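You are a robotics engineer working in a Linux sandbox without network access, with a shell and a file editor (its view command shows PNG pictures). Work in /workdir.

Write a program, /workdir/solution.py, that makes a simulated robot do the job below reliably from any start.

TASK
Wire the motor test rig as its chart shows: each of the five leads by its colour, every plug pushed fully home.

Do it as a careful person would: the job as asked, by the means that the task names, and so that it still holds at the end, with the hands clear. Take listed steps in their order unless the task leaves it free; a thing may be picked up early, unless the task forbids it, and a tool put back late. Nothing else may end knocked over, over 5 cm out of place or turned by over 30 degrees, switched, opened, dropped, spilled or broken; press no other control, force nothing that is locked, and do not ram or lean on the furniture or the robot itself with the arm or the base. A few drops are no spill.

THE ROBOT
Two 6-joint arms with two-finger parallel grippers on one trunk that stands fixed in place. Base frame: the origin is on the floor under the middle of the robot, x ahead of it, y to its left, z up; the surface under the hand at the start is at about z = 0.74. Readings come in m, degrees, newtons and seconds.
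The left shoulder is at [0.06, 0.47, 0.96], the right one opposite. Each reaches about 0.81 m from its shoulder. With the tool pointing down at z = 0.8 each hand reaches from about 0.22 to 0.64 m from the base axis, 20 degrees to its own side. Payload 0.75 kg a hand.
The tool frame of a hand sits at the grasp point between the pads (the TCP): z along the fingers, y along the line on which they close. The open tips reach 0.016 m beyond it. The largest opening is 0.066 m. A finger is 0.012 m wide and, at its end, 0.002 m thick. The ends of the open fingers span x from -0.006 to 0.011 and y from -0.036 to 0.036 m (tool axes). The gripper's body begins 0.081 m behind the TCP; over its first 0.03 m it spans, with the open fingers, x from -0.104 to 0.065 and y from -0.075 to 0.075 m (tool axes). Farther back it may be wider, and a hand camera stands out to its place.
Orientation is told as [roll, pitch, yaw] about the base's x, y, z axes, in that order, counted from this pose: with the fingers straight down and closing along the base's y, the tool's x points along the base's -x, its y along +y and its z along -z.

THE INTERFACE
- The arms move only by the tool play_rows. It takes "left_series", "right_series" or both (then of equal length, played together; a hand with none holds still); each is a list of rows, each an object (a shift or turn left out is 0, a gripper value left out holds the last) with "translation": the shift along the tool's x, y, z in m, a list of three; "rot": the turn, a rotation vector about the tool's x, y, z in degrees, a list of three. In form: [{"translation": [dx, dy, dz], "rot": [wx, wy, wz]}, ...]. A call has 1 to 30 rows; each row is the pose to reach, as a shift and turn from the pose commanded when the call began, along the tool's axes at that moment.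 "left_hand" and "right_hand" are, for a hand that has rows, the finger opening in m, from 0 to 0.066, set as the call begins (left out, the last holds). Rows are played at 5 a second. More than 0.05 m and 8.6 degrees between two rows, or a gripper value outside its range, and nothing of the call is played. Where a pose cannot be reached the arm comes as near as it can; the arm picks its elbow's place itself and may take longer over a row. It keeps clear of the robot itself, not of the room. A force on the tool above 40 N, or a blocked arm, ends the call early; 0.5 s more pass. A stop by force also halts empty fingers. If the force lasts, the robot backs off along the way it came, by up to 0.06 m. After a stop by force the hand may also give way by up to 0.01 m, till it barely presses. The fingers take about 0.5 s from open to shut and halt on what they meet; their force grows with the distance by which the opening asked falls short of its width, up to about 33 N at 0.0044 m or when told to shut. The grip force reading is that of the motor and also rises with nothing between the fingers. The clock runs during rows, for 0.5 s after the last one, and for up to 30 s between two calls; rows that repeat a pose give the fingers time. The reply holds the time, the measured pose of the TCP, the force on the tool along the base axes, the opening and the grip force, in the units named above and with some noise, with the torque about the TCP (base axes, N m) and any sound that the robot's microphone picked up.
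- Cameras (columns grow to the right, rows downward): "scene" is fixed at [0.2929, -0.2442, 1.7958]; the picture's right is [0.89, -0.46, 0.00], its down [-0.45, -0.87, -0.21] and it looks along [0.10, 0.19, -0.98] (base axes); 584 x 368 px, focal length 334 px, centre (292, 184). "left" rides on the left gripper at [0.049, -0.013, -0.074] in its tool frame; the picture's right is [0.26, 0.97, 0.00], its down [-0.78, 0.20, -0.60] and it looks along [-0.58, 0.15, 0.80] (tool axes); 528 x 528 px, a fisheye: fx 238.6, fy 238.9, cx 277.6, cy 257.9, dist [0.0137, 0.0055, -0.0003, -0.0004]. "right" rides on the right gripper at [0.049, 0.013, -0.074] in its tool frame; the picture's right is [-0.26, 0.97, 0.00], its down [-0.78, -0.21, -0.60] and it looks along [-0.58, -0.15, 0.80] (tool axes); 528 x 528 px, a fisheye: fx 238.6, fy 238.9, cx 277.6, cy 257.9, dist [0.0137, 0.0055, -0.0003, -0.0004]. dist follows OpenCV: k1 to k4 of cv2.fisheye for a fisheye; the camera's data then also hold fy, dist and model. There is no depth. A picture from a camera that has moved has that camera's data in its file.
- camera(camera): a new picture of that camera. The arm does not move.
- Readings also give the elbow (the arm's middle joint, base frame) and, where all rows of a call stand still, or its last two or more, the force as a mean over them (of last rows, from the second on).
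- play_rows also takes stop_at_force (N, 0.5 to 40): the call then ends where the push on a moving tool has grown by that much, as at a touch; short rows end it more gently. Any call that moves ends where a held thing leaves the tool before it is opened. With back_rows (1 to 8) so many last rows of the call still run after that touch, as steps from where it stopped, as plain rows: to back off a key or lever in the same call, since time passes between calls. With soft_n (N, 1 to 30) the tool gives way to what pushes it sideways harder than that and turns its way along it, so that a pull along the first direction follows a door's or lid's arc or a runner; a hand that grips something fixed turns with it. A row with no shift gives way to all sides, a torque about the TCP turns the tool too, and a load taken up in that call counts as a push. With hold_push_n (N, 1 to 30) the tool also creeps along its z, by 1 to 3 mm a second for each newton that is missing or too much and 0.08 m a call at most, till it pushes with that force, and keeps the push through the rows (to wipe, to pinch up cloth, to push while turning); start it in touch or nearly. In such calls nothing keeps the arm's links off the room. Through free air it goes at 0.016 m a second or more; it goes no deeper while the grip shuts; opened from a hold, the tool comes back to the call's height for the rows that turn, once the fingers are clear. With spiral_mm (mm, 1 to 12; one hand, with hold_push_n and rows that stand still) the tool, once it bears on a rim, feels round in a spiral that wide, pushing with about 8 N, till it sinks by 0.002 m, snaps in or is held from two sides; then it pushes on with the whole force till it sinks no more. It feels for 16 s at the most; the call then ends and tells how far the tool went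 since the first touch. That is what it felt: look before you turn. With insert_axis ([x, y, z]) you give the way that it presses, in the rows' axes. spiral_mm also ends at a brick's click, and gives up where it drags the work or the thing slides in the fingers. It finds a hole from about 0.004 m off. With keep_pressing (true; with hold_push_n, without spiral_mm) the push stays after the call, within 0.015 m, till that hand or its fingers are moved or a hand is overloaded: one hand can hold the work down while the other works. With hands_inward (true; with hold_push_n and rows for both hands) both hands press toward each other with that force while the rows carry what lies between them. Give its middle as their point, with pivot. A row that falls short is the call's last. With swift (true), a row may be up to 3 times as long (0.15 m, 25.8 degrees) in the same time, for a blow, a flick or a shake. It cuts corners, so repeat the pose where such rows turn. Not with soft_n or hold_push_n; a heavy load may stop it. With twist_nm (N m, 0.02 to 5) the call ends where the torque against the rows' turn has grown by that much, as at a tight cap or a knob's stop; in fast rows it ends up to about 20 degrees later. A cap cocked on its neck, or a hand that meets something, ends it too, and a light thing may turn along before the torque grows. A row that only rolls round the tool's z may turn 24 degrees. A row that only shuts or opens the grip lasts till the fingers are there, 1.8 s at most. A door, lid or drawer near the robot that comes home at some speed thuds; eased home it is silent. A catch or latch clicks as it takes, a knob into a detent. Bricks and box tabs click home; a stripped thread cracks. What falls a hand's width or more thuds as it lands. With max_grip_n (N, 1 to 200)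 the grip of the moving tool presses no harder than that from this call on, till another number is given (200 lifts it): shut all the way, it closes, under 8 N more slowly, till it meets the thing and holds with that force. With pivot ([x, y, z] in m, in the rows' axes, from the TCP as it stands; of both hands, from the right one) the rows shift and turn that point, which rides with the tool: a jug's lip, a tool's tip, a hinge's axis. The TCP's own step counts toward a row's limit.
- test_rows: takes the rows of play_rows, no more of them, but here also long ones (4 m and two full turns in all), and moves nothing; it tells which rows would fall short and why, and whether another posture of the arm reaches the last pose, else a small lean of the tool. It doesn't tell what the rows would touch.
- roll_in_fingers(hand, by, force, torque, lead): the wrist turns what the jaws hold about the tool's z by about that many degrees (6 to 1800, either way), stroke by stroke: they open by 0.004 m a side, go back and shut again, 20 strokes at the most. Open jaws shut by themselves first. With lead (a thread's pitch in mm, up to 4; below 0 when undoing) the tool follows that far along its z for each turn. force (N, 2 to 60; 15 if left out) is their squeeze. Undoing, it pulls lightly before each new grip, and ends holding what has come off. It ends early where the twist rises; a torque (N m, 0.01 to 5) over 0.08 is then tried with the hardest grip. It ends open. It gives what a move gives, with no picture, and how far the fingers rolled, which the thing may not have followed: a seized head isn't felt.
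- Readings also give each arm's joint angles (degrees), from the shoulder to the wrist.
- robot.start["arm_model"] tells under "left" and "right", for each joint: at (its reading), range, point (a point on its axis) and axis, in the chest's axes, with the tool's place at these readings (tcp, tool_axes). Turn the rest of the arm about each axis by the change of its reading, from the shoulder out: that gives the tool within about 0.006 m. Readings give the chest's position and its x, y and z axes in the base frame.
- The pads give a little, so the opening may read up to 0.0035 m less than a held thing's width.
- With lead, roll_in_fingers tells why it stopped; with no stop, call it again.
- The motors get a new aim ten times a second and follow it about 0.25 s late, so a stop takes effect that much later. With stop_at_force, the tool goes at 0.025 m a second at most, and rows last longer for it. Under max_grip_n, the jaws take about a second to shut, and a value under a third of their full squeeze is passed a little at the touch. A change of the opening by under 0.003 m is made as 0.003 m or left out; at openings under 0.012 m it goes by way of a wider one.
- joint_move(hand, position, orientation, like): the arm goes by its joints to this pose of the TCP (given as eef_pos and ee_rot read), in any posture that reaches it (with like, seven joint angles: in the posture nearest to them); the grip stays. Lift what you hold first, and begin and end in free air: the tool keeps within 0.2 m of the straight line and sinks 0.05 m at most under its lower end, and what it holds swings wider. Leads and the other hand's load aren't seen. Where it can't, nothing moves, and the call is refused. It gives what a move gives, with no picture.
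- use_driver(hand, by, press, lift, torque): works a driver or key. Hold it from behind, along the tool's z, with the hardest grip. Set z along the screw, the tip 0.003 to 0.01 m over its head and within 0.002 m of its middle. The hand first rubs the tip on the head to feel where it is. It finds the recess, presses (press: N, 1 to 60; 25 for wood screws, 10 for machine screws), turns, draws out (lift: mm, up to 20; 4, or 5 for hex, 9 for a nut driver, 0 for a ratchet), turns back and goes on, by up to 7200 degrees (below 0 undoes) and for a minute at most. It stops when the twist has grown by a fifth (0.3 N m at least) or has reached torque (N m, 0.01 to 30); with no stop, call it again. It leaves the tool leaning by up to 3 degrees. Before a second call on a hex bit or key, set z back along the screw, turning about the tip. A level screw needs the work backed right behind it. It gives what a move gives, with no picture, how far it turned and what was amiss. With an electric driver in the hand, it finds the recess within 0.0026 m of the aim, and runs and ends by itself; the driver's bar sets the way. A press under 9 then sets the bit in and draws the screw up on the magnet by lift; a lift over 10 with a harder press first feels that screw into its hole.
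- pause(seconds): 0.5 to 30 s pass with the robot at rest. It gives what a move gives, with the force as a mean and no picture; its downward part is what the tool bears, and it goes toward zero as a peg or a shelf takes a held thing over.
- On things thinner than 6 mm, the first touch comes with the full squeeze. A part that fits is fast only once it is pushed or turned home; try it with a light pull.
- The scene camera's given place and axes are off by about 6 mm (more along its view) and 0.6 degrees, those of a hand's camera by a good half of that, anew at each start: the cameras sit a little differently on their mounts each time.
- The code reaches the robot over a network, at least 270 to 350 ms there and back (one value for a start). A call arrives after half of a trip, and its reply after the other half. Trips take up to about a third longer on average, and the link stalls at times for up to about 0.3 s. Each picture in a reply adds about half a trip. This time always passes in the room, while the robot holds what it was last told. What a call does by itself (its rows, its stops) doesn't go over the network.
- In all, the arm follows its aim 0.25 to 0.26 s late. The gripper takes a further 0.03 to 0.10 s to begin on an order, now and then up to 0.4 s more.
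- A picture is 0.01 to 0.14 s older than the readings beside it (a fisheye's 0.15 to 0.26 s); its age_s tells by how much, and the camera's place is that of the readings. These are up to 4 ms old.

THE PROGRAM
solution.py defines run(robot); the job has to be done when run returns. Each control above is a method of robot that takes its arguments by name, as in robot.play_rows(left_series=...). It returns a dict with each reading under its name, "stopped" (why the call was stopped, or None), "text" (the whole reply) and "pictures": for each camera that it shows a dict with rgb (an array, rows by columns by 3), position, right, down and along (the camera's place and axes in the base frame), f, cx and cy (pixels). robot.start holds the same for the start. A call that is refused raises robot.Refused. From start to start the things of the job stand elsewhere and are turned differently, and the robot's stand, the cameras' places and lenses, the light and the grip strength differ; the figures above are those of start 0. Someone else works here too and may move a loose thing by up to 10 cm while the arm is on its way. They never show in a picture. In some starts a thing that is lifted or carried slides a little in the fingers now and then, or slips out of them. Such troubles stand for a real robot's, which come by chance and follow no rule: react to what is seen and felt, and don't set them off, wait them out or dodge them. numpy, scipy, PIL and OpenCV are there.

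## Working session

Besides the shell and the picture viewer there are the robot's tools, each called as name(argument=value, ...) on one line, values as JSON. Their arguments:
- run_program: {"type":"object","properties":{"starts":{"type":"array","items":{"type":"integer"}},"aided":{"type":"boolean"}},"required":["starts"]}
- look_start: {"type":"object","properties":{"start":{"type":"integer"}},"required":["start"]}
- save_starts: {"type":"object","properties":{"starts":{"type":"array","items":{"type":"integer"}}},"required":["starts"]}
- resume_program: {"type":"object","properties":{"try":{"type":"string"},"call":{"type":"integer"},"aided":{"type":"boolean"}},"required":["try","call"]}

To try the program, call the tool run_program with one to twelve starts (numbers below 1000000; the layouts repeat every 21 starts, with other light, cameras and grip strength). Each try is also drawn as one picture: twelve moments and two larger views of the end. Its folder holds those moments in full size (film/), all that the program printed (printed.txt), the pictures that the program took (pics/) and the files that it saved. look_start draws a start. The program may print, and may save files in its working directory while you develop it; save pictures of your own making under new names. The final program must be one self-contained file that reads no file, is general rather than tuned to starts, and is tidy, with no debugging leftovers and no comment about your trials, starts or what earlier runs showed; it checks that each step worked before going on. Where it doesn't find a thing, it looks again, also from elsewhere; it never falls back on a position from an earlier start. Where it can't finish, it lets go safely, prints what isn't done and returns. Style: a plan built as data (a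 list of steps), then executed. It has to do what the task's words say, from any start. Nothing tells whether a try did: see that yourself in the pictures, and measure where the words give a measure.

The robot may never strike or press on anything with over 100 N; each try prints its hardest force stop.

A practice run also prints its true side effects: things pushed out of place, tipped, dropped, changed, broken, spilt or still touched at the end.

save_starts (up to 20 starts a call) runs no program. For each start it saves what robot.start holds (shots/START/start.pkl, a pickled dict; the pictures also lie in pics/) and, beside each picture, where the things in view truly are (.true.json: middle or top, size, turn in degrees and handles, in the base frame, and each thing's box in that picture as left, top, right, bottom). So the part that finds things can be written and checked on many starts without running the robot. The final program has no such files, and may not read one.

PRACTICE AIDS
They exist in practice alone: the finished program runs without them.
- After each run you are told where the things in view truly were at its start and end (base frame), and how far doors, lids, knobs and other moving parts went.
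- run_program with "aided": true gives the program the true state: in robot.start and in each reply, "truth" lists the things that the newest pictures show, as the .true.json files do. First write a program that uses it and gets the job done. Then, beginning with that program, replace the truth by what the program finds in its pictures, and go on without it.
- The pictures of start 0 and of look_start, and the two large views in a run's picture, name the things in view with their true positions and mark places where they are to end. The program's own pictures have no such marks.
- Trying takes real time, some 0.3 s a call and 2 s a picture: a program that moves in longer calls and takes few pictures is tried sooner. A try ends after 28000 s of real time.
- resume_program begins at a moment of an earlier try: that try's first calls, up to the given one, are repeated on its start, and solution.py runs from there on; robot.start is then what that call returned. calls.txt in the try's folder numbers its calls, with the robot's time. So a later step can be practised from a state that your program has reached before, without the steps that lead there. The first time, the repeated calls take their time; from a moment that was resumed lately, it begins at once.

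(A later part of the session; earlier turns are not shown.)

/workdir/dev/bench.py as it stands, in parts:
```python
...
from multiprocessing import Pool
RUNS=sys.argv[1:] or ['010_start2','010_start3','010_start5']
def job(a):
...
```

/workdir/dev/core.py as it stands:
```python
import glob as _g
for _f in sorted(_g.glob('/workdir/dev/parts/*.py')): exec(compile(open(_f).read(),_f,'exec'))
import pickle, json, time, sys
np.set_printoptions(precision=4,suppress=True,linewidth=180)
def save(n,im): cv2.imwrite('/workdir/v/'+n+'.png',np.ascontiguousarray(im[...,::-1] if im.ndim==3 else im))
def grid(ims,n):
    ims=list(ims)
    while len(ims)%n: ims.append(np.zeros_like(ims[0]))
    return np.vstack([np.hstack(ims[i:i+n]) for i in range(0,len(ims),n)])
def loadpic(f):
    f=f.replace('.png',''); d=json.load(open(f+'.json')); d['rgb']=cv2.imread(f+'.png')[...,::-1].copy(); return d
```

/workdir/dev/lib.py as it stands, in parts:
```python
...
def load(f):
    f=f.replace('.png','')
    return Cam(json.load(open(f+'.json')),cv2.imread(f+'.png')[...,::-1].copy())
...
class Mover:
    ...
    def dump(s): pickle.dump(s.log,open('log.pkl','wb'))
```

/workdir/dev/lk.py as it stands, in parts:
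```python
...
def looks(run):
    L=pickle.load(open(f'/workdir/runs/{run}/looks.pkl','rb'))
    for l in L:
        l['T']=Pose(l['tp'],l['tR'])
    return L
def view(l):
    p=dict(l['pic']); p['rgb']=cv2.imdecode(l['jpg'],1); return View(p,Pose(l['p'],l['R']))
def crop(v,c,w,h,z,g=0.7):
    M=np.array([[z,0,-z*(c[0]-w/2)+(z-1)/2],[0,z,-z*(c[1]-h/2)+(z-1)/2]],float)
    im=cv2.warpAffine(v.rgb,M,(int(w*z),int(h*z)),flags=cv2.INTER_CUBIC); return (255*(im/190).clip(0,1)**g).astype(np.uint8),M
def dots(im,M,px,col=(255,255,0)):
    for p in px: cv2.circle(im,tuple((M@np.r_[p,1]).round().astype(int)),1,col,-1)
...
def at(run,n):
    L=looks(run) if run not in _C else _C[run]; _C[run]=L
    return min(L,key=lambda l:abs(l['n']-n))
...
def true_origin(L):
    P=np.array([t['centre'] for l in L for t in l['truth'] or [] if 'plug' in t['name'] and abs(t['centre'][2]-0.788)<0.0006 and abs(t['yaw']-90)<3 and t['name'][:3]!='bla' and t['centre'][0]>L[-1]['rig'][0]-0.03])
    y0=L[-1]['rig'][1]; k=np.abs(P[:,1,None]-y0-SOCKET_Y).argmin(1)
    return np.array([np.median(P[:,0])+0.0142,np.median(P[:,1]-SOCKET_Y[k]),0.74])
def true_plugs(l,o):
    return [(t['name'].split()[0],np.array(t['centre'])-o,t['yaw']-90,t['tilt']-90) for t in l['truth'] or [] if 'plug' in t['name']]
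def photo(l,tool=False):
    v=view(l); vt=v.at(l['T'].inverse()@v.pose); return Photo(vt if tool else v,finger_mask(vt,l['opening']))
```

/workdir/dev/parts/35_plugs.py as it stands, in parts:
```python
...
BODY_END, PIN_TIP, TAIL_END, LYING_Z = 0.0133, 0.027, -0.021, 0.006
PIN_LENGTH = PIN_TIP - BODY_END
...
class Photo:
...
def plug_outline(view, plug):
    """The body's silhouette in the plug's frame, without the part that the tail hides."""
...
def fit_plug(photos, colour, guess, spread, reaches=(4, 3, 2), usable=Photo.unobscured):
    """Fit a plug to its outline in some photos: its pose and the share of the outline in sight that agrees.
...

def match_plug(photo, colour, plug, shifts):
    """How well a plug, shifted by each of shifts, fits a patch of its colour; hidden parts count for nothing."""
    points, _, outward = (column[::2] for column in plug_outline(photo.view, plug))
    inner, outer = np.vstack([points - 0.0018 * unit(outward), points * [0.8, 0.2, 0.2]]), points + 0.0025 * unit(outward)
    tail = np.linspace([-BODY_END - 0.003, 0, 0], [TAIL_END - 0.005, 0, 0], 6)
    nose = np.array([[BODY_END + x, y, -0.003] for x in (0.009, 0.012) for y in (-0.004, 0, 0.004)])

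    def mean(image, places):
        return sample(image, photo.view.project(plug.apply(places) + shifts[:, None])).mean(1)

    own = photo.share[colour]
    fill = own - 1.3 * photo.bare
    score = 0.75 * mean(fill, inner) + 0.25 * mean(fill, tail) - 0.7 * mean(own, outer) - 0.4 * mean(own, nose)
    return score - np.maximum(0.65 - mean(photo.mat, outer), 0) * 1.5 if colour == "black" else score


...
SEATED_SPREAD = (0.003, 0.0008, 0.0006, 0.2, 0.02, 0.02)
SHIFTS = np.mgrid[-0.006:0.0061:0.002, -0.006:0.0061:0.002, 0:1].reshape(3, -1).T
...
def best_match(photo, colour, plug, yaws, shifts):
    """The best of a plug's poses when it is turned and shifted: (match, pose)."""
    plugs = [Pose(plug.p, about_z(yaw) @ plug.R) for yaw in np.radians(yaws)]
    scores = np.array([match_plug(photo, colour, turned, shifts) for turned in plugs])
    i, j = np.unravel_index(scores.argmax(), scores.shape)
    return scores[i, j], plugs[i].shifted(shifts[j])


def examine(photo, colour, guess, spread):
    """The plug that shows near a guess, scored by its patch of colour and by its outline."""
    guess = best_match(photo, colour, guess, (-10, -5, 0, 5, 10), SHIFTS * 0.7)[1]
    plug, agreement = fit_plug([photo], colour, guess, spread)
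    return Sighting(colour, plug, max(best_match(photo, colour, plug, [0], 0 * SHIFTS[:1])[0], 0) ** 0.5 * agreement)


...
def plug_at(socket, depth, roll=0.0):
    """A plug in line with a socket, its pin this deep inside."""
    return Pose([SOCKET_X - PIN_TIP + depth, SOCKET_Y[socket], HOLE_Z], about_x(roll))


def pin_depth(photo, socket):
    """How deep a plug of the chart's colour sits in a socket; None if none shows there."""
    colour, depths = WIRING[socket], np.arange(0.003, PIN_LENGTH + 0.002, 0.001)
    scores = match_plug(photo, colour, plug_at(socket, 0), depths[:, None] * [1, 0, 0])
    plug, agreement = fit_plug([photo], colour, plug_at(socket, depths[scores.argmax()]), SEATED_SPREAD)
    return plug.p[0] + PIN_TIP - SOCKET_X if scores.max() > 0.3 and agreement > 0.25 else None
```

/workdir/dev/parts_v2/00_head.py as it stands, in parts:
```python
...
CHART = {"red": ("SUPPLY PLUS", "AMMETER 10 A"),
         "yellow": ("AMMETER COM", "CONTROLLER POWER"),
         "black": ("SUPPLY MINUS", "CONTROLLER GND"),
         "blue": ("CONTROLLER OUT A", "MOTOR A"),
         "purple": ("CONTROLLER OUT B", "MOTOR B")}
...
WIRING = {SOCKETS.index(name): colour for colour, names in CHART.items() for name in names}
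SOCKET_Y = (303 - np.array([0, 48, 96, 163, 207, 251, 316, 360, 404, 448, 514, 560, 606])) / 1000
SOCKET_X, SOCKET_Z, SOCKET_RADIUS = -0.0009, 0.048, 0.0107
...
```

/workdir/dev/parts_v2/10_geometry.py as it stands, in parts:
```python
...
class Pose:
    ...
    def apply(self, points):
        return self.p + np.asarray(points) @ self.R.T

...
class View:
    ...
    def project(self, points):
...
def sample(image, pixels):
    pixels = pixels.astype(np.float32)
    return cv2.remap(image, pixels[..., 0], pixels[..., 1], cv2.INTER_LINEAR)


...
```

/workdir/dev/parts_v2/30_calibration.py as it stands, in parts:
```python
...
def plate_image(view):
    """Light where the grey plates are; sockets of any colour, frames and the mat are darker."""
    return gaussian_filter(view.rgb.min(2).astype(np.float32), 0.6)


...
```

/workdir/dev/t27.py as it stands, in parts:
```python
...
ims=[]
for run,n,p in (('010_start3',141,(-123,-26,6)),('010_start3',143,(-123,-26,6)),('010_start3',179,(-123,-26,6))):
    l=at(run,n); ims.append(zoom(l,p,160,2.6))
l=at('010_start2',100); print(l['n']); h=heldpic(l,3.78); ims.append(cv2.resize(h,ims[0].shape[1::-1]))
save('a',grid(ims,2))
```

View /workdir/v/a.png

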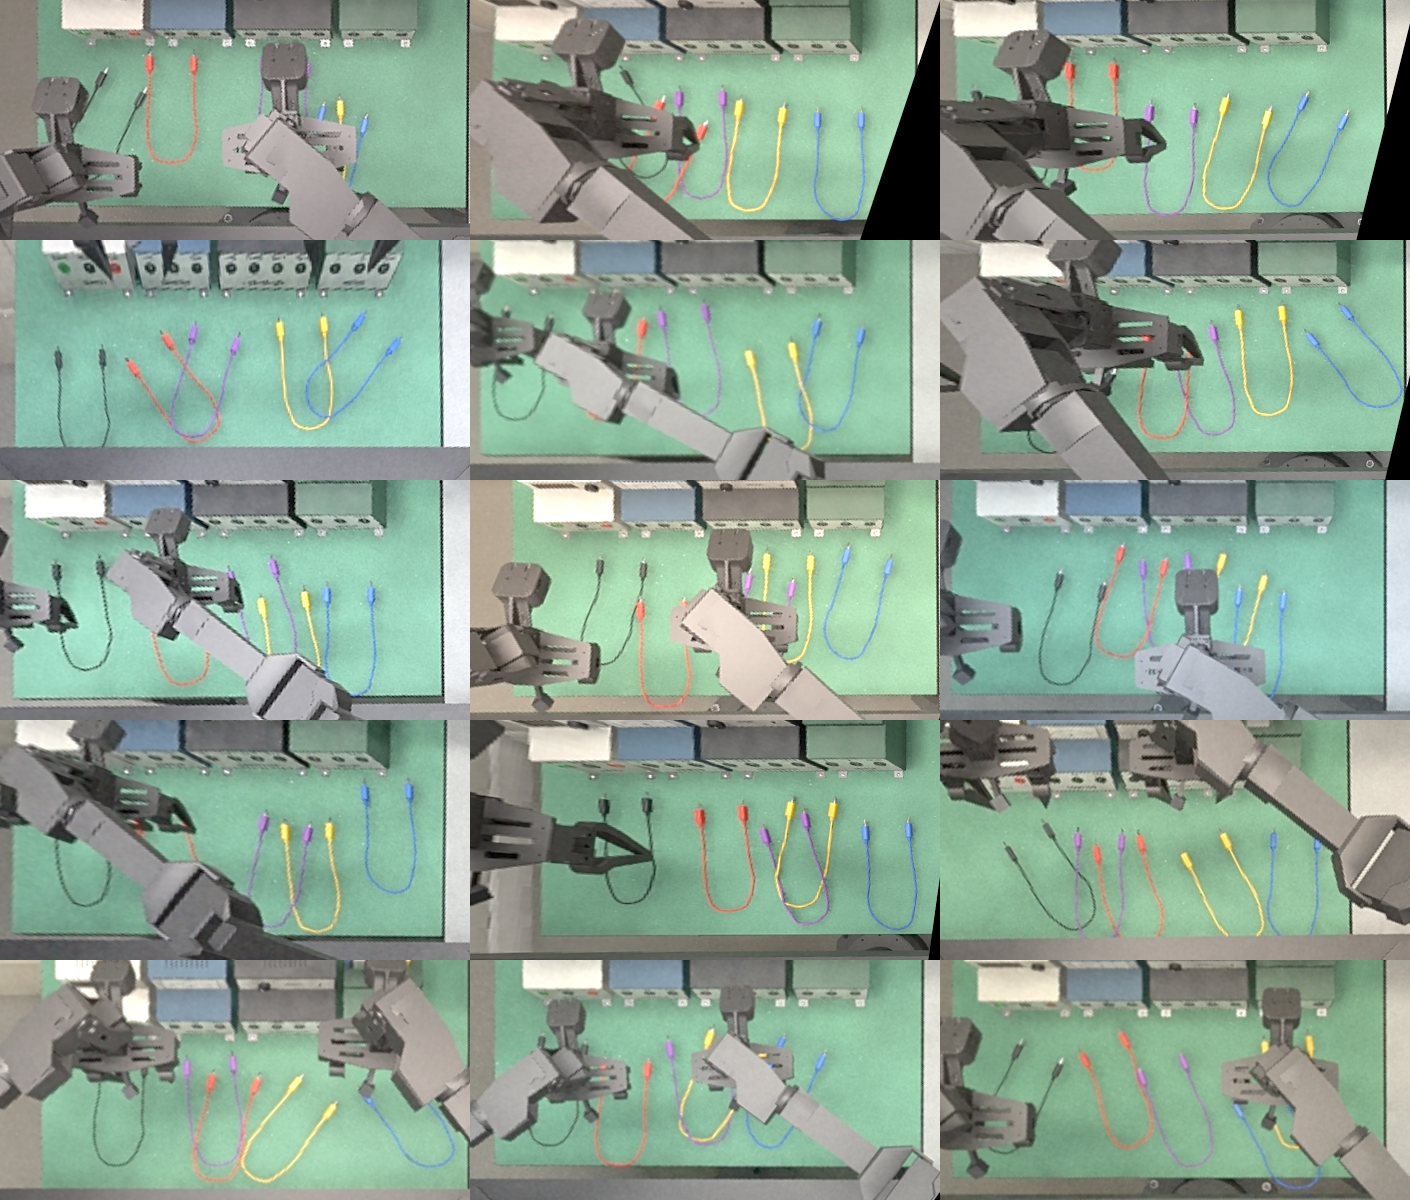

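```bash
cd /workdir/dev; python - <<'E'
p='parts/35_plugs.py'; s=open(p).read()
s=s.replace('''def match_plug(photo, colour, plug, shifts):
    """How well a plug, shifted by each of shifts, fits a patch of its colour; hidden parts count for nothing."""''','''def match_plug(photo, colour, plug, shifts=np.zeros((1, 3))):
    """How well a plug, shifted by each of shifts, fits a patch of its colour; hidden parts count for nothing."""''')
s=s.replace("max(best_match(photo, colour, plug, [0], 0 * SHIFTS[:1])[0], 0) ** 0.5 * agreement","max(match_plug(photo, colour, plug)[0], 0) ** 0.5 * agreement")
open(p,'w').write(s)
E
cat > t30.py <<'E'
from lk import *
# seated plugs: what the pictures show, against the truth
def rear(photo,socket,depths):
    colour=WIRING[socket]; plug=plug_at(socket,0)
    pts=np.array([[x,y,0.004] for x in (-0.011,-0.007,-0.003) for y in (-0.003,0,0.003)]+[[x,0,0] for x in (-0.017,-0.02)])
    fill=photo.share[colour]-photo.bare
    return sample(fill,photo.view.project(plug.apply(pts)+depths[:,None,None]*[1,0,0])).mean(1)
R=[]
for run in ('010_start2','010_start3','010_start5'):
    L=looks(run); o=true_origin(L)
    for l in L:
        if 'held' in l or not l['truth'] or l['opening']<0.06 or l['tp'][0]<-0.075 or l['n']<30: continue
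        ph=photo(l); T=true_plugs(l,o)
        for s in WIRING:
            if abs(SOCKET_Y[s]-l['tp'][1])>0.11: continue
            there=any(c==WIRING[s] and np.linalg.norm(p-plug_at(s,PIN_LENGTH).p)<0.004 for c,p,_,_ in T)
            f=rear(ph,s,np.array([PIN_LENGTH]))[0]
            plug,ag=fit_plug([ph],WIRING[s],plug_at(s,PIN_LENGTH),SEATED_SPREAD)
            R.append((run,l['n'],s,WIRING[s],there,f,ag,(plug.p[0]+PIN_TIP-SOCKET_X)*1000,(l['tp'][1]-SOCKET_Y[s])*1000))
pickle.dump(R,open('seat.pkl','wb'))
for c in CHART:
    for th in (True,False):
        A=np.array([r[5:8] for r in R if r[3]==c and r[4]==th])
        if len(A): print(c,th,len(A),'fill',np.percentile(A[:,0],[0,10,50,90,100]).round(2),'agree',np.percentile(A[:,1],[0,10,50,90,100]).round(2),'depth',np.percentile(A[:,2],[0,10,50,90,100]).round(1))
B=[r for r in R if r[3]=='black' and r[4]]; ims=[]
for r in B[::max(len(B)//12,1)][:12]:
    l=at(r[0],r[1]); v=view(l); P=plug_at(r[2],PIN_LENGTH); im,M=crop(v,v.project(P.p),70,70,4); dots(im,M,v.project(P.apply(plug_outline(v,P).points[::2]))); cv2.putText(im,'%.2f %.2f %.1f'%r[5:8],(5,20),0,0.6,(255,255,0),2); ims.append(im)
save('a',grid(ims,4))
E
python t30.py
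```

```text
red True 31 fill [0.18 1.   1.   1.   1.  ] agree [0.   0.48 0.55 0.72 0.79] depth [13.  13.2 13.6 14.  15.3]
red False 12 fill [-1.   -1.   -1.   -0.    0.64] agree [0.   0.   0.09 0.25 0.27] depth [ 8.7 10.2 12.2 13.7 13.7]
yellow True 29 fill [0.59 0.95 1.   1.   1.  ] agree [0.49 0.52 0.62 0.73 0.86] depth [12.6 13.1 14.  14.4 14.5]
yellow False 18 fill [-1.   -0.98 -0.92 -0.76 -0.46] agree [0.   0.09 0.16 0.22 0.23] depth [ 7.7  8.4 10.4 12.9 15.1]
black True 23 fill [-1.   -0.92 -0.75 -0.33  0.58] agree [0.23 0.33 0.43 0.55 0.61] depth [12.2 12.7 13.2 14.1 14.4]
black False 20 fill [-1.   -1.   -0.86 -0.6  -0.47] agree [0.02 0.04 0.08 0.16 0.2 ] depth [ 9.2 12.1 13.7 16.  19.4]
blue True 21 fill [0.09 0.77 1.   1.   1.  ] agree [0.   0.42 0.51 0.7  0.77] depth [ 8.9 13.1 13.5 14.1 14.3]
blue False 7 fill [-1.   -1.   -0.92 -0.62 -0.25] agree [0.12 0.14 0.22 0.34 0.4 ] depth [10.6 11.6 14.2 16.6 17.5]
purple True 14 fill [0.25 0.99 1.   1.   1.  ] agree [0.41 0.45 0.57 0.69 0.72] depth [12.9 13.  13.7 13.8 13.9]
purple False 3 fill [-1.   -1.   -0.99 -0.99 -0.99] agree [0.18 0.18 0.18 0.2  0.21] depth [ 9.8  9.9 10.7 10.7 10.7]
```

View /workdir/v/a.png

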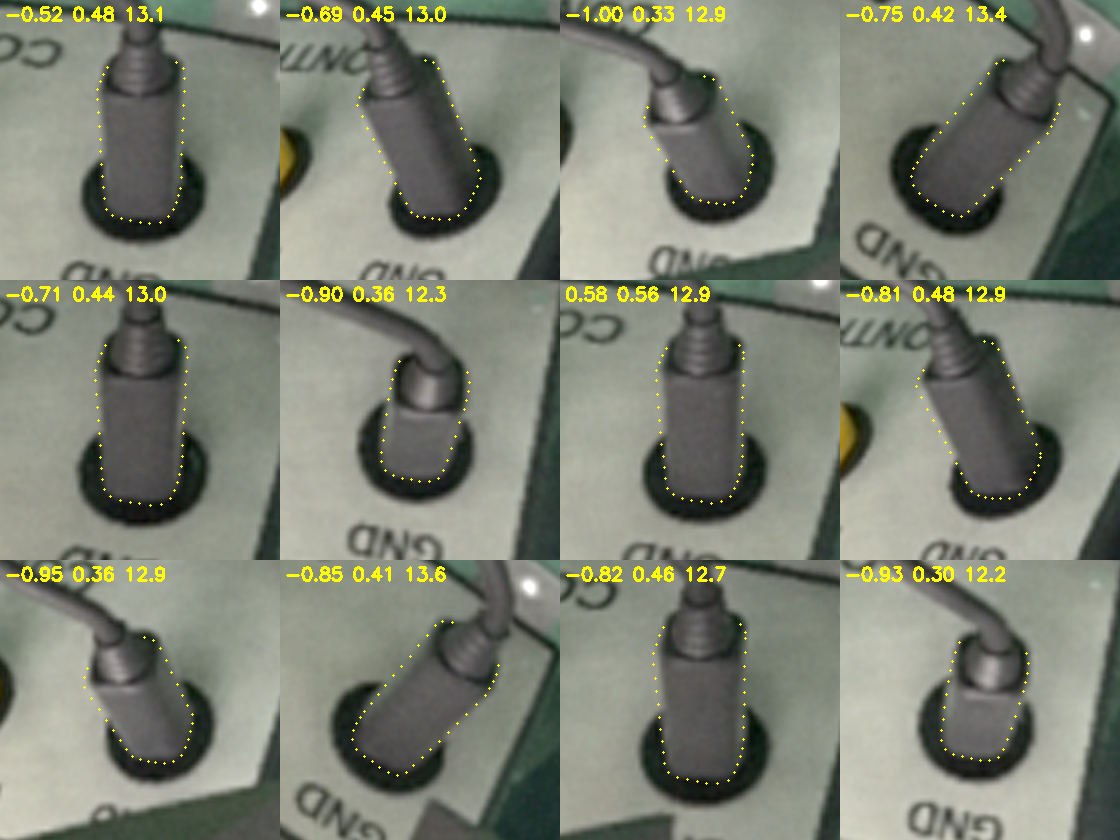

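```bash
cd /workdir/dev; python - <<'E'
p='parts/35_plugs.py'; s=open(p).read()
s=s[:s.index('def pin_depth')]+'''def pin_depth(photo, socket):
    """How deep a plug of the chart's colour sits in a socket: 0 if the bare plate shows instead, None if unclear."""
    places = plug_at(socket, PIN_LENGTH).apply([[[x, y, 0] for x in (-0.012, -0.009, -0.006) for y in (-out, out)]
                                                for out in (0.002, 0.012)])
    own, beside = sample(plate_image(photo.view), photo.view.project(places))
    if np.median(own) > 0.8 * beside.max() and np.mean(sample(photo.bare, photo.view.project(places))) > 0.7:
        return 0
    fits = [fit_plug([photo], WIRING[socket], plug_at(socket, depth), SEATED_SPREAD) for depth in (PIN_LENGTH, 0.009, 0.004)]
    plug, agreement = max(fits, key=lambda fit: fit[1])
    return plug.p[0] + PIN_TIP - SOCKET_X if agreement > 0.35 else None
'''
open(p,'w').write(s)
E
cat > t31.py <<'E'
from lk import *
R=pickle.load(open('seat.pkl','rb')); out={}; last=None
for r in R:
    if last!=r[:2]: ph=photo(at(r[0],r[1])); last=r[:2]
    d=pin_depth(ph,r[2]); out.setdefault((r[3],r[4]),[]).append('-' if d is None else str(int(round(d*1000))))
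for k in sorted(out): print(k,' '.join(out[k]))
E
python t31.py
```

```text
('black', False) 0 0 - 0 0 - 0 0 0 0 0 0 - 0 - 0 0 - 0 0
('black', True) 13 3 12 13 13 12 13 13 13 14 12 10 14 8 13 13 14 12 14 14 14 14 -1
('blue', False) 0 0 0 0 0 0 -
('blue', True) 13 13 13 14 13 14 13 14 13 14 14 14 14 13 14 8 13 9 13 13 13
('purple', False) 0 0 -
('purple', True) 14 13 13 13 13 13 14 13 14 14 14 14 14 13
('red', False) 0 0 0 0 0 0 0 0 0 0 0 -
('red', True) 14 14 13 13 14 13 13 13 13 13 14 13 13 13 13 13 13 13 14 14 14 - 15 - 15 14 13 13 13 14 12
('yellow', False) 0 0 - 0 0 0 0 0 - 0 0 0 0 0 - - 0 0
('yellow', True) 14 14 14 13 14 14 14 14 13 13 13 13 13 13 14 14 15 14 13 14 14 14 14 14 14 14 14 14 14
```

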